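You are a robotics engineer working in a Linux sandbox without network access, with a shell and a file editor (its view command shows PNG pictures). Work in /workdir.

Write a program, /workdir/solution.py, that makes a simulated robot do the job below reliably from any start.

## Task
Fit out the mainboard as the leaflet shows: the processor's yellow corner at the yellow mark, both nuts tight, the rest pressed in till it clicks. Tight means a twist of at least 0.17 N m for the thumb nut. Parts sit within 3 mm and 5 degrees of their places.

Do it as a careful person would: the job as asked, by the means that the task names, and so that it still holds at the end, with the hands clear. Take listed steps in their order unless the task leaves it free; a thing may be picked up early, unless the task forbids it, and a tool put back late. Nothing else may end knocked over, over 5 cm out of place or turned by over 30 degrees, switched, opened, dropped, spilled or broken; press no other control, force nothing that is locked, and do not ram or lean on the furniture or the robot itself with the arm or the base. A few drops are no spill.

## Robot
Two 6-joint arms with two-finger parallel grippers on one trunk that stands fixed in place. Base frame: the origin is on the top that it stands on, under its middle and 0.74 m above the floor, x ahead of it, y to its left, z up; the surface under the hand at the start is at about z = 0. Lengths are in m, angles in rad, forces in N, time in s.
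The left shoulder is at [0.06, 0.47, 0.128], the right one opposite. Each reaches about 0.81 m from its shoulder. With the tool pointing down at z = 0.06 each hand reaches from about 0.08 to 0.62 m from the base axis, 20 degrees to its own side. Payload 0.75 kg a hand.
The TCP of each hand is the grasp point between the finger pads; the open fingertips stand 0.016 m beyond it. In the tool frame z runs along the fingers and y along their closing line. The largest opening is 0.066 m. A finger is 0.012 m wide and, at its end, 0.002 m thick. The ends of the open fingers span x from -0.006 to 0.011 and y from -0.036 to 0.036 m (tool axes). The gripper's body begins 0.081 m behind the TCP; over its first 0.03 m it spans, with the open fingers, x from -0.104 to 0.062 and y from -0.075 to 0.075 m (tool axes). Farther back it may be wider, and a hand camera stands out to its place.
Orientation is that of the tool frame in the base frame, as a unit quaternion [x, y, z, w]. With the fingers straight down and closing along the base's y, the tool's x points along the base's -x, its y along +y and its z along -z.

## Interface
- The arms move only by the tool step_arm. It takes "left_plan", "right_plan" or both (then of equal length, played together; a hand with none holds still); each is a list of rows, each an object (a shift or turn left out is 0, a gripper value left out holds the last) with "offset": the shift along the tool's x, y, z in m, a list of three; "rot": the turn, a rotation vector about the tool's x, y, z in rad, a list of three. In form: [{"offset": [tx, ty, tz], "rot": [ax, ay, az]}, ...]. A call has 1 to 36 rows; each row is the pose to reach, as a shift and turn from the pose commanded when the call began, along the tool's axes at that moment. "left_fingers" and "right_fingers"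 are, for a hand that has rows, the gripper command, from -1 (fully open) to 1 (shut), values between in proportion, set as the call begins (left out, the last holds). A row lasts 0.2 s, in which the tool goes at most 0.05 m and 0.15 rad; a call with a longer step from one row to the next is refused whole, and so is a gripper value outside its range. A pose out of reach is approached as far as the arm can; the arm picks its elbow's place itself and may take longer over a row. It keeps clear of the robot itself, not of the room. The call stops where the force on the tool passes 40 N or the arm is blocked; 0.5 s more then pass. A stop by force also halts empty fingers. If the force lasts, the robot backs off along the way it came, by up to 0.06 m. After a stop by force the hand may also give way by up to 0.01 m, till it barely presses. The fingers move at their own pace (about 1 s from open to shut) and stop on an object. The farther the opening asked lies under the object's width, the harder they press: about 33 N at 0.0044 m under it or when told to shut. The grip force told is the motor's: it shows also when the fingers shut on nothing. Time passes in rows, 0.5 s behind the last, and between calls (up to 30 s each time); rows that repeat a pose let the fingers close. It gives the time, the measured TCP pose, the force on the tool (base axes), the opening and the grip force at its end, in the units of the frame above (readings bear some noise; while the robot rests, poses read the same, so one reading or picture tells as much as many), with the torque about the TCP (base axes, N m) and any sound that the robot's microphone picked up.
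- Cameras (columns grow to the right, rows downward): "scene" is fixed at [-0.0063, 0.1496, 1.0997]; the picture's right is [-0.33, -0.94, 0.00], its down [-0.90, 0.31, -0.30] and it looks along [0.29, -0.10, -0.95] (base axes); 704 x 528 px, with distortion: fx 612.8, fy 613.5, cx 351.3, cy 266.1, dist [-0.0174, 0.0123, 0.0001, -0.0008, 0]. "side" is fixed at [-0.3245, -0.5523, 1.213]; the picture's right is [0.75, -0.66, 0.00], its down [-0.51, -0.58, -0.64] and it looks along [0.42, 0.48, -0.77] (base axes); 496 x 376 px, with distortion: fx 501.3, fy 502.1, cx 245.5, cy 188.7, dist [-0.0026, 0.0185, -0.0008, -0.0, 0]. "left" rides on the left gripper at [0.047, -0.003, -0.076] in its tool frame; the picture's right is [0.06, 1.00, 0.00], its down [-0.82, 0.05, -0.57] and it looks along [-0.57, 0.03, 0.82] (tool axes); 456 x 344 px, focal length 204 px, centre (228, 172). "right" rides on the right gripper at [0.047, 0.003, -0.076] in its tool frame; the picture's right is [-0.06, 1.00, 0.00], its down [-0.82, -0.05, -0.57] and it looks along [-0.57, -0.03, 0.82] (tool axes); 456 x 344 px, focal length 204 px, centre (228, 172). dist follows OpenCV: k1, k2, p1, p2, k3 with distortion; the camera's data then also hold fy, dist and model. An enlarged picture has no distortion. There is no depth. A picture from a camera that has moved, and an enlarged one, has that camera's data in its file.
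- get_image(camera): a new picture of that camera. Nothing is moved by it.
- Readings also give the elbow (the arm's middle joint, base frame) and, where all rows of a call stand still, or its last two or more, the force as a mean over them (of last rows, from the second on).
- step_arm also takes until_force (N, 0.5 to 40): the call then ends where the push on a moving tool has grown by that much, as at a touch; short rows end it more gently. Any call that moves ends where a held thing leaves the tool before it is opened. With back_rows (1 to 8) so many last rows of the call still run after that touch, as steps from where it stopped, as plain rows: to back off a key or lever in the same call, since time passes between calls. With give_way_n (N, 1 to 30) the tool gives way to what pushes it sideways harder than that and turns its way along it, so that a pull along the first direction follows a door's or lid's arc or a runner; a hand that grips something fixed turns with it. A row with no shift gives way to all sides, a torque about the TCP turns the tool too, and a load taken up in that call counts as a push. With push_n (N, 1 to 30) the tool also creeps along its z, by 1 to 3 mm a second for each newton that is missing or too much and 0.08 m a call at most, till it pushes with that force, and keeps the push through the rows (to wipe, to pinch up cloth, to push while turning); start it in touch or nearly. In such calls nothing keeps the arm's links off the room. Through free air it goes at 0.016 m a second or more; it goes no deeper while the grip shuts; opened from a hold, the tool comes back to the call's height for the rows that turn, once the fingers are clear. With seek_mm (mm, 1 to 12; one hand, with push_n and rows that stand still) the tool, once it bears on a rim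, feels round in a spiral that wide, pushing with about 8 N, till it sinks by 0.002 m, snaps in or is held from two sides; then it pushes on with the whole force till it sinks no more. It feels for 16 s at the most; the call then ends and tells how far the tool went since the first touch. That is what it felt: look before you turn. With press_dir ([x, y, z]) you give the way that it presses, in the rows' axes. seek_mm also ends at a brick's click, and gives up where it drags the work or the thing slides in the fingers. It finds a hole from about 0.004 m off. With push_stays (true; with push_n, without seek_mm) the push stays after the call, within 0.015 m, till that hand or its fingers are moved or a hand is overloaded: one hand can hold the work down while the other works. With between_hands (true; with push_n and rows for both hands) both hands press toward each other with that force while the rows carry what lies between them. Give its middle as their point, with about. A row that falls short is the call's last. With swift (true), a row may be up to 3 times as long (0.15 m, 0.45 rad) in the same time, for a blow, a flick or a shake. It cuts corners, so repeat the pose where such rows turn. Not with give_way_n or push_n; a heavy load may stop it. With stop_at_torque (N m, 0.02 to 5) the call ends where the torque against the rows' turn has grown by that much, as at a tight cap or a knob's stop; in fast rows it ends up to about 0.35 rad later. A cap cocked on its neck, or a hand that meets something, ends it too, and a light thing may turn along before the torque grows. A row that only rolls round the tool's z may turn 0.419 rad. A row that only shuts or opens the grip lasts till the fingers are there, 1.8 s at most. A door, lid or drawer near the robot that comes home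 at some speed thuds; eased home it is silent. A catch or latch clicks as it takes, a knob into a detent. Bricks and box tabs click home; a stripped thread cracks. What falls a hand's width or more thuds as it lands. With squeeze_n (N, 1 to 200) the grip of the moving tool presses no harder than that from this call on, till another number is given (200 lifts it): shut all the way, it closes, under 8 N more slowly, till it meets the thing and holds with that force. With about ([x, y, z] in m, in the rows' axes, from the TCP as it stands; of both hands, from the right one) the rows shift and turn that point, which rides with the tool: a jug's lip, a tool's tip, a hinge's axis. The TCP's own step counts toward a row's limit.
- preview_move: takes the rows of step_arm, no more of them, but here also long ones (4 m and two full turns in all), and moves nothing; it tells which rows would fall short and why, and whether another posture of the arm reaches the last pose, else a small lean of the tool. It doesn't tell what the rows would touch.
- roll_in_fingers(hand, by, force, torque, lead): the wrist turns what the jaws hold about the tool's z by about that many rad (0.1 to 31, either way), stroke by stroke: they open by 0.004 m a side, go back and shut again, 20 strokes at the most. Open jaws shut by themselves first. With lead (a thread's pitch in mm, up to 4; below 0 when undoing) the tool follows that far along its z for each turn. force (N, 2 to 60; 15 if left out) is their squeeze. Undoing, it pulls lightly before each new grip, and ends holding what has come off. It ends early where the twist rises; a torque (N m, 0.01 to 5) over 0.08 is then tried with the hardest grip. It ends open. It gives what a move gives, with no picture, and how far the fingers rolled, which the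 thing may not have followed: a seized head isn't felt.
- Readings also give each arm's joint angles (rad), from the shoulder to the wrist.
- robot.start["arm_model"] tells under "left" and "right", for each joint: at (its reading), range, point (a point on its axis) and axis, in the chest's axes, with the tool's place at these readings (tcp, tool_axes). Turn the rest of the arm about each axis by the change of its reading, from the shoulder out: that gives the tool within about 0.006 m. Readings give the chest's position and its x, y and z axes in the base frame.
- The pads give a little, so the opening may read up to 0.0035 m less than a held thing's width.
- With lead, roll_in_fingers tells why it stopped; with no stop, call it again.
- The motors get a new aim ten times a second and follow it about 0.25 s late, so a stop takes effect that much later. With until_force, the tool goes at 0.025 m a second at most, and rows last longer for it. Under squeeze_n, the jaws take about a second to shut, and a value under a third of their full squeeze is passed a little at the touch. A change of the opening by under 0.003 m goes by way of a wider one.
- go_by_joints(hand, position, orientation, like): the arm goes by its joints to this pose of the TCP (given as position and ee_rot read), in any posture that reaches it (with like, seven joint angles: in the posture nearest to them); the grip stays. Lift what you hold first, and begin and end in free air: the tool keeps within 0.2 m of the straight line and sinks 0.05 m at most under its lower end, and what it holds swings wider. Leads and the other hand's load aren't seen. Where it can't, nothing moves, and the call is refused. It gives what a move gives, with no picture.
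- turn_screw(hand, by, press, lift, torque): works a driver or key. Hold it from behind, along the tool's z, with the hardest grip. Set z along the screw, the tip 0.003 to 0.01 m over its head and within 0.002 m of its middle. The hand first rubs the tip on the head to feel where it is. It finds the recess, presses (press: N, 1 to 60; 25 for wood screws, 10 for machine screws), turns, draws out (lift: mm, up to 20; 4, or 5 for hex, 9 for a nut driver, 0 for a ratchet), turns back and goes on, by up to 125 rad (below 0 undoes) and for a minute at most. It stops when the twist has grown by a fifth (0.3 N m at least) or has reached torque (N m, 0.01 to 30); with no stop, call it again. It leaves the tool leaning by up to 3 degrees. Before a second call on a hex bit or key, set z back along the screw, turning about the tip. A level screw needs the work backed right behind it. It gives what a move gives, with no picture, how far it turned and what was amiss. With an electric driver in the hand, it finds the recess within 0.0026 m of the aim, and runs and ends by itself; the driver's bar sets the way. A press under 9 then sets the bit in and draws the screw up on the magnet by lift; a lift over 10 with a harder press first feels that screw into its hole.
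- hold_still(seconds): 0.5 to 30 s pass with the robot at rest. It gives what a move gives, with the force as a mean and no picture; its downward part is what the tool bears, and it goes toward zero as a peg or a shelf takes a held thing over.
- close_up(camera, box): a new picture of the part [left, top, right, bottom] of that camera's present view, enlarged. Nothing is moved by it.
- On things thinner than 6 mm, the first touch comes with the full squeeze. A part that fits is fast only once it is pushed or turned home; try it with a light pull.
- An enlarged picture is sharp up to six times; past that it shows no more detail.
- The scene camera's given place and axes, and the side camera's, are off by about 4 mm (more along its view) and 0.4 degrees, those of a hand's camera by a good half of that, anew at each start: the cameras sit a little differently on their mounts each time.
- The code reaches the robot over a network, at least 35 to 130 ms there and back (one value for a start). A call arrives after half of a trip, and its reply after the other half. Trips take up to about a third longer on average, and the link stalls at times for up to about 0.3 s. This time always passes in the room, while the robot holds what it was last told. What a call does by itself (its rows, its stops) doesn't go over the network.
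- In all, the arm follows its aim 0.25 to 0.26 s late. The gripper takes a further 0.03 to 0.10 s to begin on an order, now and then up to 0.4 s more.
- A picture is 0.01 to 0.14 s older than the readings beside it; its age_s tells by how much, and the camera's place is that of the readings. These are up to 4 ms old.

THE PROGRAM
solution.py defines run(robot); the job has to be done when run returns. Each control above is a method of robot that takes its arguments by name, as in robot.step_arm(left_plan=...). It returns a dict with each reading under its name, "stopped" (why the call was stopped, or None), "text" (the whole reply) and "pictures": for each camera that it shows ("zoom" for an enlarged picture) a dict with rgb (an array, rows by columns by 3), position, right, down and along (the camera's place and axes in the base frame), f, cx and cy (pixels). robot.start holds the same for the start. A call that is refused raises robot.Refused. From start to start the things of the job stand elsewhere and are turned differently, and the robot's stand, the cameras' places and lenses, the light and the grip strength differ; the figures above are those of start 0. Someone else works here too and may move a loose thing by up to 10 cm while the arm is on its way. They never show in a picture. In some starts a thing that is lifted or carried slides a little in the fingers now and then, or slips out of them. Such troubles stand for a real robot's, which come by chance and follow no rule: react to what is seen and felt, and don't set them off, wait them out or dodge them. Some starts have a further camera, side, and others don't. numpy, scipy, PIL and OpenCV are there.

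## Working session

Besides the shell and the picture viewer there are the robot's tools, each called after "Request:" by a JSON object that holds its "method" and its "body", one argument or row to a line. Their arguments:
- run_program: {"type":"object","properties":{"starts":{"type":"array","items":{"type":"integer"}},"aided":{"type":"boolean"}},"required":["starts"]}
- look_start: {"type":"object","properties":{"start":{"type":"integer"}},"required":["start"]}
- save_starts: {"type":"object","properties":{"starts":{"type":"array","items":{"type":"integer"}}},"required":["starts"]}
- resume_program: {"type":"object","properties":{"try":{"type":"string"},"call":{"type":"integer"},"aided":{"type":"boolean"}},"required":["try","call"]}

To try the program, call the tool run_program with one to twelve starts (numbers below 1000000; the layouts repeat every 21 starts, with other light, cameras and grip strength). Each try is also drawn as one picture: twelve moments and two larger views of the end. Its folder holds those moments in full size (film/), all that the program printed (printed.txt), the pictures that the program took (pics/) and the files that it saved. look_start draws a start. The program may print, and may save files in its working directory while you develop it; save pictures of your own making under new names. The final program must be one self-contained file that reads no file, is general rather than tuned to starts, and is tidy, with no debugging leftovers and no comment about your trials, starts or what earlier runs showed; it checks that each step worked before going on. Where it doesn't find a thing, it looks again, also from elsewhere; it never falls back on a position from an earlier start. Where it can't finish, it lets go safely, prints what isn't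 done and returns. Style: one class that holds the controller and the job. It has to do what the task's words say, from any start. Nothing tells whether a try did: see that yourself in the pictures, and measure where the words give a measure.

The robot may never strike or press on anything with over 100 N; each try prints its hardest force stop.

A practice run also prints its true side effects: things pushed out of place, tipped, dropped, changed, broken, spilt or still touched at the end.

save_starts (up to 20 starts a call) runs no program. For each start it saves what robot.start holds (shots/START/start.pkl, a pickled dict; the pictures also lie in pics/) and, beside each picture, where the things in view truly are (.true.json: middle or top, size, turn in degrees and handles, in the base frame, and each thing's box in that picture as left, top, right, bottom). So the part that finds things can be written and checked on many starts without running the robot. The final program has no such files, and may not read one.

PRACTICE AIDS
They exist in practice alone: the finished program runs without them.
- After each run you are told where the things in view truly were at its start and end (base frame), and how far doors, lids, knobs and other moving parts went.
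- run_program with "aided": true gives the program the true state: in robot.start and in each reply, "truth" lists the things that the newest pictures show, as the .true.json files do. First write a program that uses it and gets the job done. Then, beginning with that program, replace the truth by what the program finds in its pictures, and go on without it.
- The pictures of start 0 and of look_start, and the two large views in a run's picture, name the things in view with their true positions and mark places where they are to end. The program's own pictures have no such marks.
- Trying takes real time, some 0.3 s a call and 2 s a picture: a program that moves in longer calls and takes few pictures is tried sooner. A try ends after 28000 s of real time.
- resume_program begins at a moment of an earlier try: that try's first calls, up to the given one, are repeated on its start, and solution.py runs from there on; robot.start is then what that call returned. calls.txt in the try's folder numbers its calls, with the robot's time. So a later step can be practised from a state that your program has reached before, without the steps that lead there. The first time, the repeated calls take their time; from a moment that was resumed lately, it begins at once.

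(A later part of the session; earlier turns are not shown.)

```bash
cd /workdir; cat src/a_geometry.py src/b_models.py
```

```text
import functools
import itertools

import cv2
import numpy as np
from scipy.spatial.transform import Rotation

MM = 1e-3
DEG = np.pi / 180
UP = np.array([0.0, 0.0, 1.0])


# ---------------------------------------------------------------- rigid poses

def turn(vector):
    return Rotation.from_rotvec(vector).as_matrix()


def pose(position=(0, 0, 0), rotation=np.eye(3)):
    T = np.zeros(np.broadcast_shapes(np.shape(position)[:-1], np.shape(rotation)[:-2]) + (4, 4))
    T[..., :3, 3], T[..., :3, :3], T[..., 3, 3] = position, rotation, 1
    return T


def flat_pose(x, y, z=0.0, yaw=0.0):
    return pose((x, y, z), turn(UP * yaw))


def inv(T):
    back = np.swapaxes(T[..., :3, :3], -1, -2)
    return pose(-(back @ T[..., :3, 3:])[..., 0], back)


def apply(T, points):
    return np.asarray(points) @ T[:3, :3].T + T[:3, 3]


def shifted(T, vector):
    return pose(T[..., :3, 3] + vector, T[..., :3, :3])


def nudged(T, step):
    """The pose shifted by step[:3] and turned about its own origin by step[3:], in the outer axes."""
    return pose(T[..., :3, 3] + step[..., :3], turn(step[..., 3:]) @ T[..., :3, :3])


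def gap(A, B):
    """The step for which nudged(B, step) is A."""
    angle = Rotation.from_matrix(A[..., :3, :3] @ np.swapaxes(B[..., :3, :3], -1, -2)).as_rotvec()
    return np.concatenate([A[..., :3, 3] - B[..., :3, 3], angle], -1)


def lever(arm):
    """The matrix that turns a step at one point of a rigid body into the step at a point `arm` farther on."""
    return np.block([[np.eye(3), np.cross(np.eye(3), arm).T], [np.zeros((3, 3)), np.eye(3)]])


def yaw_of(T):
    return np.arctan2(T[1, 0], T[0, 0])


def norm(v):
    return np.linalg.norm(v, axis=-1)


# ---------------------------------------------------------------- shapes

# Colour as seen beside a table of brightness 200, and how far the log of the brightness may stray.
COLOURS = {
    "table": ((200, 200, 200), 0.3), "white": ((190, 190, 190), 0.5), "metal": ((125, 125, 125), 0.65),
    "black": ((44, 44, 45), 0.5), "foam": ((62, 62, 68), 0.45), "blue": ((44, 70, 111), 0.35),
    "gold": ((135, 107, 39), 0.55), "yellow": ((205, 168, 38), 0.55), "orange": ((190, 96, 36), 0.6),
    "red": ((85, 15, 12), 0.65), "green": ((28, 110, 46), 0.55), "moss": ((42, 88, 56), 0.5),
    "purple": ((85, 44, 128), 0.55), "copper": ((125, 84, 52), 0.5), "pins": ((96, 80, 44), 0.5),
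    "bore": ((48, 30, 8), 0.7), "navy": ((14, 17, 25), 0.55), "mirror": ((27, 46, 76), 0.5),
    "hidden": ((0, 0, 0), 9.0),
}
COLOUR_ID = {name: i for i, name in enumerate(COLOURS)}
TABLE, HIDDEN = COLOUR_ID["table"], COLOUR_ID["hidden"]


def prism(outline, z0, z1, colour, smooth=False):
    outline = np.asarray(outline, float)
    return np.c_[outline, np.full(len(outline), z0)], np.c_[outline, np.full(len(outline), z1)], colour, smooth


def slab(x0, x1, y0, y1, z0, z1, colour):
    return prism([(x0, y0), (x1, y0), (x1, y1), (x0, y1)], z0, z1, colour)


def block(x, y, width, depth, z0, z1, colour):
    return slab(x - width / 2, x + width / 2, y - depth / 2, y + depth / 2, z0, z1, colour)


def disc(x, y, radius, z0, z1, colour, sides=16):
    a = np.arange(sides) * 2 * np.pi / sides
    r = radius * (1 + 3.3 / sides ** 2)
    return prism(np.c_[x + r * np.cos(a), y + r * np.sin(a)], z0, z1, colour, True)


def taper(lower, upper):
    """A solid that runs from the bottom outline of one prism to the top outline of another."""
    return lower[0], upper[1], lower[2], lower[3]


class Shape:
    """A rigid thing made of convex solids, given in mm. A colour "a/b" is a on top and b on the sides."""

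    def __init__(self, solids):
        corners, planes, self.first, edges, colours = [], [], [], [], []
        for low, high, colour, smooth in solids:
            n, v, p = len(low), len(corners), len(planes)
            low, high = low * MM, high * MM
            corners += [*low, *high]
            sides = np.cross(np.roll(low, -1, 0) - low, high - low)
            normals = np.vstack([sides / norm(sides)[:, None], -UP, UP])
            planes += list(np.c_[normals, np.sum(normals * np.vstack([low, low[0], high[0]]), 1)])
            self.first.append(p)
            top, _, side = colour.partition("/")
            colours += [COLOUR_ID[side or top]] * (n + 1) + [COLOUR_ID[top]]
            for i in range(n):
                j = (i + 1) % n
                edges += [(v + i, v + j, p + i, p + n, 0), (v + n + i, v + n + j, p + i, p + n + 1, 0),
                          (v + j, v + n + j, p + i, p + j, smooth)]
        self.solids = solids
        self.corners, self.planes = np.array(corners), np.array(planes)
        self.edges, self.colours = np.array(edges, int), np.array(colours)
        self.last = self.first[1:] + [len(planes)]
        self.bounds = np.array([(np.vstack(s[:2]).min(0), np.vstack(s[:2]).max(0)) for s in solids]) * MM
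        self.low, self.high = self.corners.min(0), self.corners.max(0)
        self.middle = (self.low + self.high) / 2

    def cast(self, origin, rays):
        """How far along each ray the shape is first met, and on which of its planes."""
        far, which = np.full(len(rays), np.inf), np.zeros(len(rays), int)
        towards = self.bounds.mean(1) - origin
        reach = norm(self.bounds[:, 1] - self.bounds[:, 0]) / 2
        near = (towards @ (rays / norm(rays)[:, None]).T) ** 2 > (norm(towards) ** 2 - reach ** 2)[:, None]
        room = self.planes[:, 3] - self.planes[:, :3] @ origin
        for mask, a, b in zip(near, self.first, self.last):
            i = np.flatnonzero(mask)
            if not len(i):
                continue
            slope = rays[i] @ self.planes[a:b, :3].T + 1e-12
            t = room[a:b] / slope
            enter = np.where(slope < 0, t, -np.inf)
            start = enter.max(1)
            hit = (start < np.where(slope > 0, t, np.inf).min(1)) & (start > 0) & (start < far[i])
            far[i[hit]], which[i[hit]] = start[hit], a + enter[hit].argmax(1)
        return far, which

    def distance(self, points, limit):
        """The least distance from the points to the shape (a lower bound), or the limit if that is less."""
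        points = points[np.all((points > self.low - limit) & (points < self.high + limit), 1)]
        if len(points):
            boxed = norm(np.maximum(np.maximum(self.bounds[:, 0] - points[:, None],
                                               points[:, None] - self.bounds[:, 1]), 0))
            for k in np.flatnonzero(boxed.min(0) < limit):
                near = boxed[:, k] < limit
                planes = self.planes[self.first[k]:self.last[k]]
                beyond = (points[near] @ planes[:, :3].T - planes[:, 3]).max(1)
                limit = np.where(beyond > 0, np.maximum(beyond, boxed[near, k]), beyond).min(initial=limit)
        return limit

    def skin(self, spacing):
        """Points on the sides of the solids, at most `spacing` mm apart."""
        points = []
        for low, high, _, _ in self.solids:
            for share in np.linspace(0, 1, 2 + int(norm(high - low).max() / spacing)):
                ring = low + (high - low) * share
                for a, b in zip(ring, np.roll(ring, -1, 0)):
                    points += list(np.linspace(a, b, 1 + int(norm(b - a) / spacing), endpoint=False))
        return np.array(points) * MM


def cast(things, origin, rays):
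    """Distance, colour, normal and number of what each ray meets first among (shape, pose) pairs."""
    far, colour = np.full(len(rays), np.inf), np.full(len(rays), TABLE)
    normal, number = np.zeros((len(rays), 3)), np.full(len(rays), -1)
    for k, (shape, T) in enumerate(things):
        t, which = shape.cast(apply(inv(T), origin), rays @ T[:3, :3])
        hit = t < far
        far[hit], colour[hit], number[hit] = t[hit], shape.colours[which[hit]], k
        normal[hit] = shape.planes[which[hit], :3] @ T[:3, :3].T
    return far, colour, normal, number


# ---------------------------------------------------------------- the kit (mm)

SIDES = (-1, 1)


def board_solids():
    """The board on its rig; x and y run as on the leaflet's view from above."""
    solids = [block(0, 0, 200, 200, 0, 7.6, "white/metal"), block(0, 0, 180, 180, 18.4, 20, "blue"),
              block(-22, 22, 44.1, 44.1, 20, 22.8, "black/navy"), block(-22, 22, 34.9, 34.9, 22.8, 22.9, "pins"),
              prism([(-54, -10), (-44.9, -10), (-54, -0.9)], 20, 20.1, "yellow"),
              block(37, -69, 19.8, 19.8, 20, 21.8, "black/navy"),
              block(73, -68, 16.7, 9.3, 20, 33, "metal/mirror"), block(73, -68, 14.4, 7, 33, 33.05, "navy"),
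              block(21, -30, 4.8, 4.8, 20, 22.3, "white/metal"), disc(21, -30, 1, 22.3, 27.2, "gold", 6)]
    solids += [block(-80, y, 19.8, 20.8, 20, 35.6, "metal/mirror") for y in (5, 32, 59)]
    solids += [block(x, 18, 8.7, 135.7, 20, 26.9, "black/navy") for x in (45, 75)]
    solids += [block(-36, y, 87.7, 8.7, 20, 26.9, "black/navy") for y in (-48, -76)]
    for a in SIDES:
        solids += [disc(84 * a, 84 * b, 3.1, 20, 21.1, "metal", 12) for b in SIDES]
        solids += [disc(-22 + a * (11.5 + 7.5 * k), 81.1, 2.85, 20, 25.6, "metal/mirror", 8) for k in range(4)]
        solids += [block(-22 + 21.05 * a, 22, 2, 44.1, 22.8, 25.7, "black/navy")]
        solids += [block(-22 + 15.5 * b, 22 + 21.05 * a, 13.1, 2, 22.8, 25.7, "black/navy") for b in SIDES]
        solids += [disc(-22, 22 + 43 * a, 5.4, 20, 30.6, "metal/mirror"),
                   disc(-22, 22 + 43 * a, 2.4, 30.6, 51.5, "metal", 12)]
    return solids


BOARD = Shape(board_solids())
HOLDER = Shape([block(0, 0, 119.8, 223.8, 0.6, 16, "foam"), block(46, 30, 13, 5.5, 16, 16.05, "navy")]
               + [block(0, y, 84, 3.25, 16, 16.05, "navy") for y in (-60, -100)]
               + [block(x, 30, 3.25, 132, 16, 16.05, "navy") for x in (-30, 10)])
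REST = Shape([block(0, 0, 32, 24, -14, 0, "copper")])
PROCESSOR = Shape([block(0, 0, 37.6, 37.6, 0, 1.3, "moss"), block(0, 0, 29.9, 29.9, 1.3, 6, "metal"),
                   prism([(-14.9, -14.9), (-5.3, -14.9), (-14.9, -5.3)], 6, 6.05, "yellow")])
COOLER = Shape([block(0, 0, 52, 51.7, 4.5, 9.5, "copper"), block(0, 0, 52, 51.7, 9.5, 36.5, "metal"),
                block(0, 0, 21.6, 104, 2.8, 5, "metal")]
               + [disc(0, 43 * a, 3.3, 5, 5.05, "metal", 12) for a in SIDES]
               + [disc(20 * a, 20 * b, 1.4, 36.5, 42.7, "metal", 6) for a in SIDES for b in SIDES])
NUT = Shape([disc(0, 0, 12.05, 5.4, 15.8, "gold", 24), disc(0, 0, 9, 0, 5.4, "gold"),
             disc(0, 0, 2.82, 15.8, 15.85, "bore", 12)])
FAN = Shape([block(0, 0, 49.8, 49.8, 0.1, 14.9, "black"), disc(0, 0, 9.75, 14.9, 15, "orange")]
            + [disc(20 * a, 20 * b, 2.3, 14.9, 14.95, "navy", 10) for a in SIDES for b in SIDES])
BEEPER = Shape([disc(0, 0, 6.92, 0, 12.5, "black", 20), disc(0, 0, 4.5, 12.5, 13.05, "white/black"),
                disc(0, 0, 1.08, 13.05, 13.1, "black", 8)])
SINK = Shape([block(0, 0, 27.9, 27.9, 0.2, 2.2, "black"), block(0, 0, 27.9, 27.9, 2.2, 4.7, "gold")]
             + [block((k - 3.5) * 3.79, 0, 1.47, 27.9, 4.7, 16.9, "gold") for k in range(8)])
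MEMORY = Shape([block(0, 0, 6.8, 132.8, 6.3, 36, "red"), slab(-3.5, 3.5, -61.2, -47.2, 10, 36.1, "white"),
                block(0, 0, 1.3, 128, 0, 6.3, "gold")]
               + [block(0, 20.25 + 7.03 * k, 7.2, 2.1, 27.7, 36.2, "black") for k in range(6)])
STICK = Shape([block(0, 0, 17.8, 7.8, 12, 47, "yellow"), block(0, 0, 12, 4.5, 0, 12, "metal")])


def card_shape(board, shroud, port):
    return Shape([slab(-46, 46, -0.6, 0.6, 6, 50, board), slab(-27.9, 43.9, -4, 4, 6.3, 47.9, shroud),
                  slab(-47.2, -46, -8, 8, 8, 56, "metal"), slab(-46, -30, -5.9, 5.9, 20.1, 36, port),
                  slab(-40, -8.4, -0.6, 0.6, 0, 6, "gold"), slab(-5.4, 40, -0.6, 0.6, 0, 6, "gold")])


NETWORK_CARD, SOUND_CARD = card_shape("moss", "green", "metal"), card_shape("purple", "purple", "black")

ARM_BASE = Shape([disc(0, 0, 108, 0, 22, "hidden"), disc(0, 0, 85, 22, 175, "hidden")])

# Cross-sections of a finger in tool axes: z, the span in x, and the span in y beyond half the opening.
FINGER = [(-72, -20, 20, 7, 27), (-50, -28, 28, 6.7, 26), (-23, -18, 16.5, 4, 15), (16, -3, 6.5, 0, 1.5)]
HAND_BODY = Shape([slab(-18, 21, -75, 75, -98, -72, "hidden"), slab(40, 62, -12, 12, -96, -70, "hidden"),
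                   slab(-112, 30, -26, 26, -138, -93, "hidden"), slab(-27, 27, -35, 35, -225, -138, "hidden")])


def fingers(opening, grow=0.0):
    solids, half = [], opening / MM / 2
    for side in SIDES:
        cuts = [slab(x0 - grow, x1 + grow, *sorted((side * (half + y0 - grow), side * (half + y1 + grow))),
                     z + grow * (z > 0), z + grow * (z > 0), "hidden") for z, x0, x1, y0, y1 in FINGER]
        solids += [taper(a, b) for a, b in zip(cuts, cuts[1:])]
    return Shape(solids)


@functools.lru_cache(maxsize=None)
def cached_skin(opening, spacing):
    return np.vstack([fingers(opening * MM).skin(spacing), HAND_BODY.skin(3 * spacing)])


def hand_skin(opening, spacing):
    return cached_skin(round(opening / MM), spacing)
```

```bash
cd /workdir; cat src/c_vision.py src/d_arm.py
```

```text
# ---------------------------------------------------------------- pictures

def tone(rgb):
    """Chroma and log brightness of white-balanced colours."""
    lifted = rgb + 7.0
    total = lifted.sum(-1)
    return lifted / total[..., None] - 1 / 3, np.log(total / 3)


CHROMA, BRIGHTNESS = tone(np.array([c for c, _ in COLOURS.values()], float))
STRAY = np.array([s for _, s in COLOURS.values()])


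def chroma_misfit(chroma, colour):
    """Squared, scaled distance of a chroma from that of a colour, which may be paler or deeper."""
    wanted = CHROMA[colour]
    size = np.sum(wanted * wanted, -1)
    depth = np.clip(np.sum(chroma * wanted, -1) / (size + 1e-9), 0.55, 1.5)
    return np.sum((chroma - depth[..., None] * wanted) ** 2, -1) / (0.035 ** 2 + 0.03 * size)


def tint_of(rgb):
    """The colour cast of a picture, from its bright, nearly grey pixels."""
    pixels = rgb.reshape(-1, 3)[::7] + 1.0
    total = pixels.sum(1)
    grey = (total > np.percentile(total, 60)) & (pixels.max(1) < 250)
    grey &= abs(pixels / total[:, None] - 1 / 3).max(1) < 0.07
    tint = np.median(pixels[grey], 0) if grey.any() else np.ones(3)
    return tint / tint.mean()


class View:
    """A picture with its camera. The camera's z looks ahead, its x to the right and its y down."""

    def __init__(self, picture, tint=(1, 1, 1)):
        self.rgb = picture["rgb"].astype(np.float32) / np.float32(tint)
        self.size = np.array(self.rgb.shape[1::-1])
        self.f, self.centre = picture["f"], np.array([picture["cx"], picture["cy"]])
        axes = np.array([picture["right"], picture["down"], picture["along"]]).T
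        self.pose = pose(picture["position"], Rotation.from_matrix(axes).as_matrix())

    def project(self, points):
        local = apply(inv(self.pose), points)
        return self.centre + self.f * local[..., :2] / np.maximum(local[..., 2:], 1e-4)

    def rays(self, pixels):
        flat = (np.asarray(pixels) - self.centre) / self.f
        return np.concatenate([flat, np.ones_like(flat[..., :1])], -1) @ self.pose[:3, :3].T

    def on_level(self, pixels, z):
        rays = self.rays(pixels)
        return self.pose[:3, 3] + rays * (z - self.pose[2, 3]) / np.minimum(rays[..., 2:], -1e-6)

    def holds(self, pixels, margin=0):
        return np.all((pixels >= margin) & (pixels <= self.size - margin), -1)

    def sample(self, pixels):
        at = (pixels - 0.5).astype(np.float32)
        return cv2.remap(self.rgb, at[..., 0], at[..., 1], cv2.INTER_LINEAR, borderMode=cv2.BORDER_REPLICATE)


class Outline:
    """Points on the edges of a thing that a view should show, with the colours on both sides."""

    def __init__(self, view, shape, T, others=(), spacing=5.0):
        eye = view.pose[:3, 3]
        facing = shape.planes[:, :3] @ apply(inv(T), eye) > shape.planes[:, 3]
        front = facing[shape.edges[:, 2]].astype(int) + facing[shape.edges[:, 3]]
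        edges = shape.edges[(front == 1) | ((front == 2) & (shape.edges[:, 4] == 0))]
        ends = apply(T, shape.corners)[edges[:, :2]]
        depth = np.maximum(apply(inv(view.pose), ends)[..., 2].min(1), 0.03)
        length = np.minimum(norm(np.diff(view.project(ends), axis=1)[:, 0]),
                            view.f * norm(ends[:, 1] - ends[:, 0]) / depth)
        count = np.floor(length / spacing + np.arange(len(edges)) * 0.618 % 1).astype(int)
        edge = np.repeat(np.arange(len(edges)), count)
        share = (np.arange(len(edge)) - np.repeat(np.cumsum(count) - count, count) + 0.5) / count[edge]
        along = (ends[:, 1] - ends[:, 0])[edge]
        points = ends[edge, 0] + along * share[:, None]
        pixels = view.project(points)
        keep = view.holds(pixels, 4)
        edge, share, along, points, pixels = (a[keep] for a in (edge, share, along, points, pixels))
        tangent = view.project(points + along * 1e-3) - pixels
        across = tangent[:, ::-1] * (1, -1) / (norm(tangent)[:, None] + 1e-12)
        rays = np.vstack([points - eye, view.rays(pixels - 1.3 * across), view.rays(pixels + 1.3 * across)])
        far, colour, normal, _ = (a.reshape(3, len(points), *a.shape[1:])
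                                  for a in cast([(shape, T), *others], eye, rays))
        crease = colour[1] == colour[2]
        keep = ((far[0] > 1 - 0.3 * MM / norm(points - eye)) & (colour[1:] != HIDDEN).all(0)
                & ~(crease & (np.sum(normal[1] * normal[2], 1) > 0.7)))
        a, b = (shape.planes[edges[edge[keep], k], :3] @ T[:3, :3].T for k in (2, 3))
        self.view, self.outward = view, (a + b) / (1 + np.sum(a * b, 1, keepdims=True))
        self.ends, self.share = edges[edge[keep], :2], share[keep]
        self.points, self.pixels, self.across = points[keep], pixels[keep], across[keep]
        self.sides = colour[1:, keep]
        contrast = (norm(CHROMA[self.sides[0]] - CHROMA[self.sides[1]]) / 0.1
                    + abs(BRIGHTNESS[self.sides[0]] - BRIGHTNESS[self.sides[1]]))
        self.weight = np.clip(contrast, 0.25, 1)

    def search(self, reach, most=4):
        """The best colour steps across each point: their offsets in pixels and how well they suit."""
        steps = np.arange(-reach - 3, reach + 4)
        line = self.pixels[:, None] + steps[:, None] * self.across[:, None]
        tangent = self.across[:, None, ::-1] * (1, -1)
        rgb = sum(self.view.sample(line + k * tangent) for k in (-2, -1, 0, 1, 2)) / 5
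        slope = norm(rgb[:, 2:] - rgb[:, :-2])
        before, here, after = slope[:, 1:-3], slope[:, 2:-2], slope[:, 3:-1]
        chroma, bright = tone(rgb)
        a, b = self.sides[:, :, None]
        hue = (np.exp(-0.5 * chroma_misfit(chroma[:, 1:-5], a)) + 0.1) * \
              (np.exp(-0.5 * chroma_misfit(chroma[:, 5:-1], b)) + 0.1) / 1.21
        step = bright[:, 5:-1] - bright[:, 1:-5] - BRIGHTNESS[b] + BRIGHTNESS[a]
        shade = np.exp(-0.5 * step ** 2 / (STRAY[a] ** 2 + STRAY[b] ** 2))
        faint = 8 + 0.12 * rgb[:, 3:-3].mean(2)
        merit = hue * shade * here ** 2 / (here ** 2 + faint ** 2) * ((here > before) & (here >= after))
        offset = steps[3:-3] + 0.5 * (before - after) / np.minimum(before - 2 * here + after, -1e-6)
        best = np.argsort(-merit, 1)[:, :most]
        merit = np.take_along_axis(merit, best, 1)
        return np.where(merit > 0, np.take_along_axis(offset, best, 1), 0), merit

    def slopes(self):
        """Pixels across the edge for each metre that a point moves."""
        local = apply(inv(self.view.pose), self.points)
        inner = np.c_[self.across, -np.sum(self.across * local[:, :2], 1) / local[:, 2]]
        return (self.view.f / local[:, 2:] * inner) @ self.view.pose[:3, :3].T


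class Fit:
    """The pose of a thing that best explains its edges in some views, near a guess.

    spread holds, as columns, the steps of one standard deviation that the guess may be off by.
    Two more unknowns let all solids be a little larger or smaller, and bright areas bleed into dark ones.
    score is the share of the expected edges that were found; covariance tells what is left unsure.
    """

    SWELL, BLEED = 0.2 * MM, 0.3

    def __init__(self, views, shape, guess, spread, others=(), tries=400):
        self.pose, self.score, self.count, self.covariance = guess, 0.0, 0, spread @ spread.T
        random = np.random.RandomState(0)
        spread = np.c_[spread, np.zeros((6, 2))]
        self.state = state = np.zeros(spread.shape[1])
        for stage in range(4):
            wide = stage < 2 and tries > 0
            slopes, offsets, merits, weights = [], [], [], []
            for view in views:
                outline = Outline(view, shape, self.pose, others, 8.0 if wide else 4.0)
                if not len(outline.points):
                    continue
                across = outline.slopes()
                slope = np.c_[across, np.cross(outline.points - self.pose[:3, 3], across)] @ spread
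                slope[:, -2] = self.SWELL * np.sum(across * outline.outward, 1)
                slope[:, -1] = self.BLEED * np.clip(np.subtract(*BRIGHTNESS[outline.sides]), -1, 1)
                reach = int(np.clip(2.5 * np.percentile(norm(slope), 80) / (1 + 2 * stage), 5, 45)) if wide else 4
                offset, merit = outline.search(reach, 6 if wide else 2)
                slopes.append(slope), offsets.append(offset), merits.append(merit), weights.append(outline.weight)
            if sum(map(len, slopes)) < 8:
                self.score = 0.0
                return
            self.slope, self.offset, self.merit, self.weight = map(np.concatenate, (slopes, offsets, merits, weights))
            self.offset += (self.slope[:, :-2] @ state[:-2])[:, None]
            self.trust = min(0.35, 60 / self.weight.sum())
            starts, blurs = state[None], (1.2, 0.8, 0.6, 0.6)
            if wide:
                blur = float(np.clip(np.percentile(norm(self.slope), 80) / (3 + 6 * stage), 1.5, 6))
                starts = state + np.vstack([0 * state, random.randn(tries, len(state)) / (1 + 2 * stage)])
                starts = starts[np.r_[0, np.argsort(-self.likelihood(starts, blur))[:14]]]
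                blurs = np.geomspace(blur, 1.0, 8)
            for blur in blurs:
                starts, firmness = self.improve(starts, blur)
            best = np.argmax(self.likelihood(starts, blur))
            state = starts[best]
            self.pose = nudged(guess, spread @ state)
        self.covariance = spread @ np.linalg.inv(firmness[best]) @ spread.T
        self.count = self.weight.sum()
        self.score = np.minimum(2 * self.pulls(state[None], 0.9)[1].max(2)[0], 1) @ self.weight / self.count
        self.state = state

    def pulls(self, states, blur):
        miss = self.offset - (states @ self.slope.T)[:, :, None]
        return miss, self.merit * np.exp(-0.5 * (miss / blur) ** 2)

    def likelihood(self, states, blur):
        found = np.log(0.08 + self.pulls(states, blur)[1].sum(2)) @ self.weight
        return self.trust * found - 0.5 * np.sum(states ** 2, 1)

    def improve(self, states, blur):
        miss, pull = self.pulls(states, blur)
        pull = pull / (0.08 + pull.sum(2, keepdims=True)) * (self.weight * self.trust / blur ** 2)[:, None]
        firmness = np.eye(states.shape[1]) + (self.slope.T * pull.sum(2)[:, None]) @ self.slope
        force = np.sum(pull * miss, 2) @ self.slope - states
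        return states + np.linalg.solve(firmness, force[..., None])[..., 0], firmness


def spread(shift, angle, rise=None, lean=None):
    """Standard deviations (mm, degrees) of a pose: sideways, in yaw, in height and in tilt."""
    rise, lean = shift if rise is None else rise, angle if lean is None else lean
    return np.diag([shift * MM, shift * MM, rise * MM, lean * DEG, lean * DEG, angle * DEG])


def locate(view, shape, guess, doubt, others, tries):
    """A fit in one view that puts little trust in how large the thing looks."""
    slack = np.r_[0.5 * MM / (shape.high - shape.low).max() * (apply(guess, shape.middle) - view.pose[:3, 3]), 0, 0, 0]
    fit = Fit([view], shape, guess, np.c_[doubt, slack], others, tries)
    fit.seen, fit.pose = fit.pose, nudged(fit.pose, -slack * fit.state[-1])
    return fit


# ---------------------------------------------------------------- arms

class Arm:
    """The kinematics of one arm, and what has been learnt of the errors in its readings.

    Angles are those that the readings imply. The errors are a shift of the base (3), offsets of the
    joints (6) and a step of the camera on its mount (6); they are fitted to sightings of the board.
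    """

    DOUBT = np.r_[12 * MM, 12 * MM, 7 * MM, 0.035, 0.012, 0.012, 0.08, 0.04, 0.04, [2.7 * MM] * 3, [0.3 * DEG] * 3]
    NOISE = np.diag([0.6 * MM] * 3 + [0.15 * DEG] * 3) ** 2
    PLAY = np.array([0.005, 0.0095, 0.0055, 0.001, 0.001, 0.004])
    STIFFNESS = np.array([60, 250, 240, 42, 60, 20])

    def __init__(self, hand, start):
        self.hand, model = hand, start["arm_model"][hand]
        T, points, limits = pose(start["chest position"]), [], []
        for at, span, point, axis in zip(*(np.array(model[key]) for key in ("at", "range", "point", "axis"))):
            if span[1] > span[0]:
                points.append(apply(T, point))
                limits.append(np.sort(span * np.sign(np.sum(T[:3, :3] @ axis))))
                T = T @ pose(point, turn(-at * axis / norm(axis))) @ pose(-point)
        self.shoulder, self.upper = points[1], (points[2] - points[1]) * (1, 0, 1)
        self.forearm, self.palm = norm(points[4] - points[2]), norm(apply(T, model["tcp"]) - points[4])
        self.low, self.high = np.array(limits).T
        self.errors, self.covariance, self.sightings = np.zeros(15), np.diag(self.DOUBT ** 2), []
        self.read(start)
        self.lens = View(start["pictures"][hand])
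        self.mount = inv(self.forward(self.angles)) @ self.lens.pose
        self.sag = np.array([0, 0.014, 0.010, 0, 0, 0])
        self.aim = self.angles - self.sag
        self.load, self.grasp, self.jolted = None, None, False

    def read(self, reply):
        rotation = Rotation.from_quat(reply[self.hand + "_ee_rot"]).as_matrix()
        self.angles = self.inverse(pose(reply[self.hand + "_position"], rotation))
        self.opening, self.squeeze = reply[self.hand + "_opening"], reply[self.hand + "_grip_force"]
        self.force = np.array(reply.get(self.hand + "_mean force", reply[self.hand + "_force"]))

    def elbow(self, angles):
        return self.shoulder + Rotation.from_euler("ZY", angles[..., :2]).as_matrix() @ self.upper

    def forward(self, angles):
        forearm = Rotation.from_euler("ZY", np.stack([angles[..., 0], angles[..., 1] + angles[..., 2]], -1))
        rotation = (forearm * Rotation.from_euler("ZYZ", angles[..., 3:])).as_matrix()
        return pose(self.elbow(angles) + self.forearm * forearm.apply(UP) + self.palm * rotation[..., 2], rotation)

    def inverse(self, T):
        """The angles with the elbow up and the wrist bent forward; out of reach, the elbow passes its limit."""
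        wrist = T[..., :3, 3] - self.palm * T[..., :3, 2] - self.shoulder
        upper, lean, length = norm(self.upper), np.arctan2(self.upper[0], self.upper[2]), norm(wrist)
        bend = np.arccos(np.clip((length ** 2 - upper ** 2 - self.forearm ** 2) / (2 * upper * self.forearm), -1, 1))
        waist = np.arctan2(wrist[..., 1], wrist[..., 0])
        pitch = (np.arctan2(norm(wrist[..., :2]), wrist[..., 2])
                 - np.arctan2(self.forearm * np.sin(bend), upper + self.forearm * np.cos(bend)))
        forearm = Rotation.from_euler("ZY", np.stack([waist, pitch + bend], -1)).as_matrix()
        R = np.swapaxes(forearm, -1, -2) @ T[..., :3, :3]
        return np.stack([waist, pitch - lean, bend + lean, np.arctan2(R[..., 1, 2], R[..., 0, 2]),
                         np.arccos(np.clip(R[..., 2, 2], -1, 1)), np.arctan2(R[..., 2, 1], -R[..., 2, 0])], -1)

    def tool(self, angles=None, errors=None):
        """Where the tool truly is."""
        angles, errors = self.angles if angles is None else angles, self.errors if errors is None else errors
        return shifted(self.forward(angles + errors[3:9]), errors[:3])

    def camera(self, angles=None, errors=None):
        errors = self.errors if errors is None else errors
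        return self.tool(angles, errors) @ nudged(self.mount, errors[9:])

    def view(self):
        self.lens.pose = self.camera()
        return self.lens

    def solve(self, T):
        """The angles that bring the tool truly to T."""
        return self.inverse(shifted(T, -self.errors[:3])) - self.errors[3:9]

    def straight(self, start, goal):
        """The angles along a straight way of the tool."""
        step = gap(goal, start)
        return self.solve(nudged(start, np.linspace(0, step, 2 + int(norm(step[:3]) / 0.01 + norm(step[3:]) / 0.05))[1:]))

    def rising(self, T, height):
        """The angles on the way straight up from T to this height, as far as the arm goes."""
        path = self.solve(shifted(T, UP * np.arange(0, max(height - T[2, 3], 1e-6), 0.01)[:, None]))
        return path[:1 + np.cumprod(self.room(path[1:]) > 0.03).sum()] if len(path) > 1 else path

    def aims(self, path, wrench):
        """The commands for a list of angles: each joint is led by its play and by what it yields to the wrench."""
        recent = path[1:] - path[np.maximum(np.arange(1, len(path)) - 3, 0)]
        return path[1:] - self.sag + self.PLAY * np.clip(recent / 0.002, -1, 1) + self.give(wrench)

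    def give(self, wrench):
        """How far the commands must lead the joints for the tool to push with this wrench."""
        return wrench @ gap(self.forward(self.angles + 1e-6 * np.eye(6)), self.forward(self.angles)).T / 1e-6 / self.STIFFNESS

    def room(self, angles):
        """How far (rad) the angles stay inside the range in which the arm moves well."""
        low = np.maximum(self.low, [-2.0, -1.5, 0.5, -2.2, 0.3, -3.0])
        both = np.stack([angles, angles + self.errors[3:9]])
        return np.minimum(both - low, np.minimum(self.high, [2.0, 1.2, 2.9, 2.2, 2.2, 3.0]) - both).min((0, -1))

    def slopes(self, angles):
        here = self.camera(angles)
        return np.stack([gap(self.camera(angles, self.errors + 1e-6 * e), here) for e in np.eye(15)], -1) / 1e-6

    def camera_doubt(self, angles):
        slopes = self.slopes(angles)
        return slopes @ self.covariance @ slopes.T + self.NOISE

    def learn(self, angles, camera, covariance):
        """Takes in that the camera was found at this pose, and fits the errors anew."""
        self.sightings.append((angles, camera, np.linalg.inv(covariance + self.NOISE)))
        angles, cameras, firmness = map(np.array, zip(*self.sightings))
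        for step in range(4):
            miss, slopes = gap(cameras, self.camera(angles)), self.slopes(angles)
            weight = 1 / (1 + (step > 1) * np.einsum("ni,nij,nj->n", miss, firmness, miss) / 20)
            pull = np.einsum("n,nik,nij->nkj", weight, slopes, firmness)
            self.covariance = np.linalg.inv(np.diag(self.DOUBT ** -2.0) + (pull @ slopes).sum(0))
            self.errors = self.errors + self.covariance @ (np.einsum("nkj,nj->k", pull, miss)
                                                           - self.errors / self.DOUBT ** 2)
```

```bash
cd /workdir; cat src/e_parts.py src/f_motion.py src/g_seeing.py
```

```text
# ---------------------------------------------------------------- things and the ways to hold them

TIP = np.array([1.75, 0, 16]) * MM
WIDEST = 66 * MM


class Thing:
    def __init__(self, name, shape, T=None):
        self.name, self.shape, self.pose = name, shape, T


class Part(Thing):
    """A part of the kit. Its seat is given on the board; it fits there in `turns` equal turns about its z.

    A pinch is (place of the fingertips, closing axis, width) in the part's own axes; the tool may lean about
    the closing axis. `rim` is the height over the seat at which a part rests that has missed it, and `force`
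    is what makes it click. `thumbs` are pinches at which the fingertips can press on its top.
    """

    def __init__(self, name, shape, seat, turns, pinches, lean, rim, force=0, thumbs=()):
        super().__init__(name, shape)
        self.seats = [flat_pose(*np.array(seat) * MM, 2 * np.pi * k / turns) for k in range(turns)]
        self.rim, self.force = rim * MM, force
        self.done, self.stand = False, None
        self.skin = shape.skin(8)
        self.surroundings = np.array(list(itertools.product(*zip(shape.low - 12 * MM, shape.high + 12 * MM))))
        self.grasps, self.thumbs = grasps_of(pinches, lean), grasps_of(thumbs, 6)


def grasps_of(pinches, lean):
    """The (pose of the tool on the part, width, cost) of all ways to make these pinches from above."""
    grasps = []
    for place, axis, width in pinches:
        for angle in np.linspace(-lean, lean, 1 + 2 * round(lean / 6)) * DEG:
            along = turn(np.array(axis) * angle) @ -UP
            for closing in np.array([axis, np.negative(axis)]):
                R = np.array([np.cross(closing, along), closing, along]).T
                cost = abs(angle) / 0.3 + norm(np.array(place[:2])) / 20
                grasps.append((pose(np.array(place) * MM - R @ TIP, R), width * MM, cost))
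    return grasps


ACROSS_X, ACROSS_Y = (1, 0, 0), (0, 1, 0)


def round_pinches(height, width):
    return [((0, 0, height), (np.cos(a), np.sin(a), 0), width) for a in np.arange(6) * np.pi / 6]


def square_pinches(height, width):
    return [((0, 0, height), axis, width) for axis in (ACROSS_X, ACROSS_Y)]


def kit():
    """The parts in the order of the leaflet."""
    memory = 1, [((0, y, 20), ACROSS_X, 6.7) for y in (0, -15, 15)], 42, 6.2, 30, [((0, 0, 36), ACROSS_Y, 66)]
    card = 1, [((x, 0, 27), ACROSS_Y, 8) for x in (0, 15, -15)], 42, 6.2, 33, [((0, 0, 50), ACROSS_X, 66)]
    nut = 12, round_pinches(10.5, 24), 0, 17.5
    stick = [((0, 0, 30), ACROSS_Y, 7.2), ((0, 0, 30), ACROSS_X, 17)]
    return [
        Part("processor", PROCESSOR, (-22, 22, 23), 1, square_pinches(2.6, 30), 6, 2.7),
        Part("cooler", COOLER, (-22, 22, 29), 2, square_pinches(22, 52), 24, 19.5),
        Part("first nut", NUT, (-22, 65, 34), *nut),
        Part("second nut", NUT, (-22, -21, 34), *nut),
        Part("beeper", BEEPER, (21, -30, 22.5), 12, round_pinches(4, 13.6), 18, 4.7, 15, round_pinches(13, 4)),
        Part("fan", FAN, (-22, 22, 65.5), 4, square_pinches(4, 49.8), 18, 6, 24, square_pinches(15, 46)),
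        Part("first memory module", MEMORY, (45, 18, 20.7), *memory),
        Part("second memory module", MEMORY, (75, 18, 20.7), *memory),
        Part("network card", NETWORK_CARD, (-36, -48, 20.7), *card),
        Part("sound card", SOUND_CARD, (-36, -76, 20.7), *card),
        Part("heat sink", SINK, (37, -69, 20.2), 2, square_pinches(8, 27.9), 24, 1.6, 18, [((0, 0, 17), ACROSS_Y, 16)]),
        Part("boot stick", STICK, (73, -68, 22.5), 2, stick, 42, 10.5, 28, [((0, 0, 47), ACROSS_X, 9)]),
    ]


# ---------------------------------------------------------------- the job

class Trouble(Exception):
    """A step did not work out."""


class Job:
    """Controls the robot and fits out the mainboard."""

    def __init__(self, robot):
        self.robot = robot
        self.left, self.right = Arm("left", robot.start), Arm("right", robot.start)
        self.tints = {name: tint_of(picture["rgb"]) for name, picture in robot.start["pictures"].items()}
        self.board, self.parts = Thing("board", BOARD), kit()
        self.fixtures = [Thing("base", ARM_BASE, flat_pose(*arm.shoulder[:2])) for arm in (self.left, self.right)]
        self.clicks, self.random = 0, np.random.RandomState(0)

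    # ------------------------------------------------------------ moving

    def call(self, control, **arguments):
        reply = getattr(self.robot, control)(**arguments)
        self.left.read(reply), self.right.read(reply)
        self.clicks += "snap" in reply["text"] or "click" in reply["text"]
        return reply

    def send(self, arm, aims, opening=None, **options):
        """One call that commands these angles, row by row."""
        steps = gap(inv(arm.forward(arm.aim)) @ arm.forward(np.array(aims)), np.eye(4))
        options[arm.hand + "_plan"] = [{"offset": list(step[:3]), "rot": list(step[3:])} for step in steps]
        if opening is not None:
            options[arm.hand + "_fingers"] = float(np.clip(1 - 2 * opening / WIDEST, -1, 1))
        arm.aim = aims[-1]
        return self.call("step_arm", **options)

    def play(self, arm, aims, **options):
        """Commands any number of rows. Returns why the arm stopped short, if it did."""
        aims = list(np.linspace(arm.aim, aims[0], 2 + int(abs(aims[0] - arm.aim).max() / 0.025))[1:-1]) + list(aims)
        for first in range(0, len(aims), 36):
            reply = self.send(arm, aims[first:first + 36], **options)
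            stopped = reply["stopped"] or ("out of reach" in reply["text"] and "out of reach")
            if stopped:
                arm.aim = arm.angles
                return stopped
        return None

    def follow(self, arm, path, pace=1.0, rest=1, wrench=None, **options):
        """Runs through a list of angles, in free air or pushing with a wrench. Returns why it stopped short, if so."""
        path = np.vstack([arm.angles, path])
        steps = gap(arm.forward(path[1:]), arm.forward(path[:-1]))
        length = np.r_[0, np.cumsum(np.maximum(norm(steps[:, :3]) / 0.034, norm(steps[:, 3:]) / 0.11) + 1e-6)]
        marks = np.linspace(0, length[-1], 2 + int(length[-1] / pace))
        path = np.stack([np.interp(marks, length, joint) for joint in path.T], 1)
        aims = list(arm.aims(path, np.zeros(6) if wrench is None else wrench))
        stopped = self.play(arm, aims + aims[-1:] * (rest + (length[-1] > 1)), **options)
        if wrench is None and not stopped:
            arm.sag = arm.sag + (arm.angles - path[-1]) * np.clip(length[-1] / 3, 0.4, 0.9)
        return stopped

    def line(self, arm, goal, pace=1.0, **options):
        return self.follow(arm, arm.straight(arm.tool(), goal), pace, **options)

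    def push(self, arm, goal, force, sway):
        """Leans on the goal with a downward force (N), which sways once round an ellipse to overcome friction."""
        aim = arm.aims(np.array([arm.angles, arm.solve(goal)]), np.zeros(6))[0]
        angles = np.arange(6) * np.pi / 3
        forces = np.vstack([np.c_[np.sin(angles), np.cos(angles)] @ sway, np.zeros((2, 3))]) - force * UP
        return self.play(arm, aim + arm.give(np.c_[forces, np.cross(goal[:3, :3] @ TIP, forces)]))

    def ease(self, arm):
        """Stops pushing."""
        self.follow(arm, [arm.angles], wrench=np.zeros(6))

    def settle(self, arm, goal, within=0.7 * MM, tries=3):
        """Corrects in free air till the fingertips are at their goal."""
        for _ in range(tries):
            miss = gap(goal @ pose(TIP), arm.tool() @ pose(TIP))
            if norm(miss[:3]) < within and norm(miss[3:]) < within / (60 * MM):
                break
            self.line(arm, goal)

    def grip(self, arm, opening, **options):
        rows = 2 + int(abs(opening - arm.opening) / (12 * MM))
        return self.send(arm, [arm.aim] * rows, opening, **options)

    def route(self, arm, goal, opening=None):
        """A clear way to the goal: straight up, over in an arch and straight down."""
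        share = np.linspace(0, 1, 32)[1:-1, None]
        for lean, bend in ((0, 0), (0.12, 0), (0.25, 0.15), (0.4, 0.35), (0.45, 0.15), (0.7, 0.6), (0.8, 0.3)):
            for height in (0, 0.11, 0.15, 0.2):
                up, down = (arm.rising(T, height) for T in (arm.tool(), goal))
                over = up[-1] + (down[-1] - up[-1]) * share
                over += np.sin(np.pi * share) ** 0.7 * (0, -lean, bend, 0, lean - bend, 0)
                over[:, 4] = np.minimum(over[:, 4], 2.1 + abs(np.cos(np.pi * share[:, 0])))
                path = np.vstack([up, over, down[::-1]])
                if self.is_clear(arm, path, opening):
                    return path
        raise Trouble("no clear way for the arm")

    def travel(self, arm, goal, opening=None):
        if self.follow(arm, self.route(arm, goal, opening), opening=opening):
            raise Trouble("the arm was stopped on its way")

    def park(self, arm):
        """Takes the hand out of the way of the work and of the scene camera."""
        side = np.sign(arm.shoulder[1])
        self.travel(arm, pose((0.2, 0.6 * side, 0.3), turn(UP * 0.75 * side) @ turn((0, np.pi, 0))))

    # ------------------------------------------------------------ keeping clear

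    def things(self, *without):
        held = (self.left.load, self.right.load)
        return [thing for thing in [self.board] + self.fixtures + self.parts
                if thing.pose is not None and thing not in without + held]

    def clearance(self, points, limit, *without):
        """How far the points keep from the table and the things on it, up to a limit."""
        limit = min(limit, points[:, 2].min())
        low, high = points.min(0), points.max(0)
        for thing in self.things(*without):
            middle = apply(thing.pose, thing.shape.middle)
            if norm(np.clip(middle, low, high) - middle) < norm(thing.shape.high - thing.shape.middle) + limit:
                limit = thing.shape.distance(apply(inv(thing.pose), points), limit)
        return limit

    def is_clear(self, arm, path, opening=None):
        """Whether the hand and its load keep well away from everything, and no closer than at the ends."""
        if arm.room(path).min() < min(0, arm.room(path[0])):
            return False
        points = hand_skin(max(arm.opening, opening or 0), 15)
        if arm.load:
            points = np.vstack([points, apply(arm.grasp, arm.load.skin)])
        tools = arm.tool(path)
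        ends = [self.clearance(apply(tools[k], points), 0.03) - 2 * MM for k in (0, -1)]
        for T in tools[1:-1]:
            wanted = min(0.03, *(end + 0.4 * norm(T[:2, 3] - tools[k][:2, 3]) for end, k in zip(ends, (0, -1))))
            if self.clearance(apply(T, points), wanted) < wanted:
                return False
        return True

    # ------------------------------------------------------------ seeing with a hand's camera

    def look(self, arm, points=None):
        """A picture from the hand, enlarged around the points if there are any."""
        view = View(self.robot.get_image(camera=arm.hand)["pictures"][arm.hand], self.tints[arm.hand]) \
            if points is None else self.enlarge(arm.hand, arm.view(), points)
        view.pose = arm.camera()
        return view

    def enlarge(self, camera, whole, points):
        pixels = np.clip(whole.project(points), 0, whole.size)
        half = whole.size / 2 * np.clip(np.max(np.ptp(pixels, axis=0) / whole.size), 0.2, 1)
        middle = np.clip((pixels.min(0) + pixels.max(0)) / 2, half, whole.size - half)
        box = [int(v) for v in (*(middle - half), *(middle + half))]
        return View(self.robot.close_up(camera=camera, box=box)["pictures"]["zoom"], self.tints[camera])

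    def scenery(self, arm, *without):
        """All that may hide or lie behind a thing in the hand's pictures, as (shape, pose) pairs."""
        tool = arm.tool()
        pairs = [(thing.shape, thing.pose) for thing in self.things(*without)]
        if arm.load and arm.load not in without:
            pairs.append((arm.load.shape, tool @ arm.grasp))
        return pairs + [(fingers(arm.opening, 1.5), tool)]

    def sight_board(self, arm, views):
        """Learns the arm's errors from the board. Returns the board's pose as the arm sees it from here."""
        camera, board = arm.camera(), self.board.pose
        there = lever(board[:3, 3] - camera[:3, 3])
        doubt = np.linalg.cholesky(there @ arm.camera_doubt(arm.angles) @ there.T) * 1.5
        others = self.scenery(arm, self.board)
        fit = Fit(views[:1], BOARD, board, doubt, others, 2000)
        fit = Fit(views, BOARD, fit.pose, spread(3, 1.5), others, 0)
        self.note("board", arm, views, fit, others)
        if fit.score < 0.4:
            return None
        back = np.linalg.inv(there)
        seen = board @ inv(fit.pose) @ camera
        arm.learn(arm.angles, seen, back @ fit.covariance @ back.T)
        for view in views:
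            view.pose = arm.camera()
        return arm.camera() @ inv(seen) @ board

    def calibrate(self, arm, count):
        """Looks at the board from postures that tell most about the arm's errors."""
        random = np.random.RandomState(0)
        centre, postures = self.board.pose[:3, 3], []
        while len(postures) < 150:
            back = turn(UP * random.uniform(0, 2 * np.pi)) @ turn((random.uniform(0, 0.7), 0, 0))
            R = back @ turn(UP * random.uniform(0, 2 * np.pi)) @ turn((np.pi + 0.15, 0, 0))
            T = pose(centre + back[:, 2] * random.uniform(0.22, 0.3), R) @ inv(arm.mount)
            angles = arm.solve(T)
            if (arm.room(angles) > 0.15 and abs(angles[3]) < 1.3
                    and self.clearance(apply(T, hand_skin(WIDEST, 15)), 0.06) >= 0.06):
                postures.append(angles)
        postures = np.array(postures)
        for _ in range(count):
            gain = np.linalg.slogdet(arm.slopes(postures) @ arm.covariance @ np.swapaxes(arm.slopes(postures), 1, 2)
                                     + arm.NOISE)[1]
            best = np.argmax(gain - 1.2 * abs(postures - arm.angles).max(1))
            self.travel(arm, arm.tool(postures[best]), WIDEST)
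            self.sight_board(arm, [self.look(arm), self.look(arm, apply(self.board.pose, BOARD.corners * 0.6))])
            postures = np.delete(postures, best, 0)

    def sight_part(self, arm, part, doubt):
        """Finds a lying part anew from close by. Returns whether it is there."""
        views = [self.look(arm, apply(part.pose, part.surroundings))]
        others = self.scenery(arm, part)
        fit = locate(views[0], part.shape, part.pose, doubt, others, 1500)
        self.note(part.name, arm, views, fit, others)
        if fit.score > 0.25:
            part.pose = fit.pose
        return fit.score > 0.25

    def sight_load(self, arm, view):
        """Finds how the part sits between the fingers; it is taken to have slid only where that shows clearly."""
        tool, others = arm.tool(), self.scenery(arm, arm.load)
        axes = lever(tool[:3, :3] @ (arm.grasp[:3, 3] - TIP)) @ np.kron(np.eye(2), tool[:3, :3])
        firm, loose = (locate(view, arm.load.shape, tool @ arm.grasp, axes * doubt * np.repeat((MM, DEG), 3), others, 800)
                       for doubt in ((0.5, 1.2, 1.2, 0.5, 0.15, 0.6), (3, 1.2, 4, 1, 4, 1)))
        fit = loose if loose.score > firm.score + 0.05 or arm.jolted else firm
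        self.note("held " + arm.load.name, arm, [view], fit, others)
        self.log('  firm %.2f loose %.2f' % (firm.score, loose.score), mmdeg(gap(inv(tool) @ loose.pose, inv(tool) @ firm.pose)))
        if fit.score > 0.25:
            arm.grasp, arm.jolted = inv(tool) @ fit.pose, False
        return fit.score > 0.25
```

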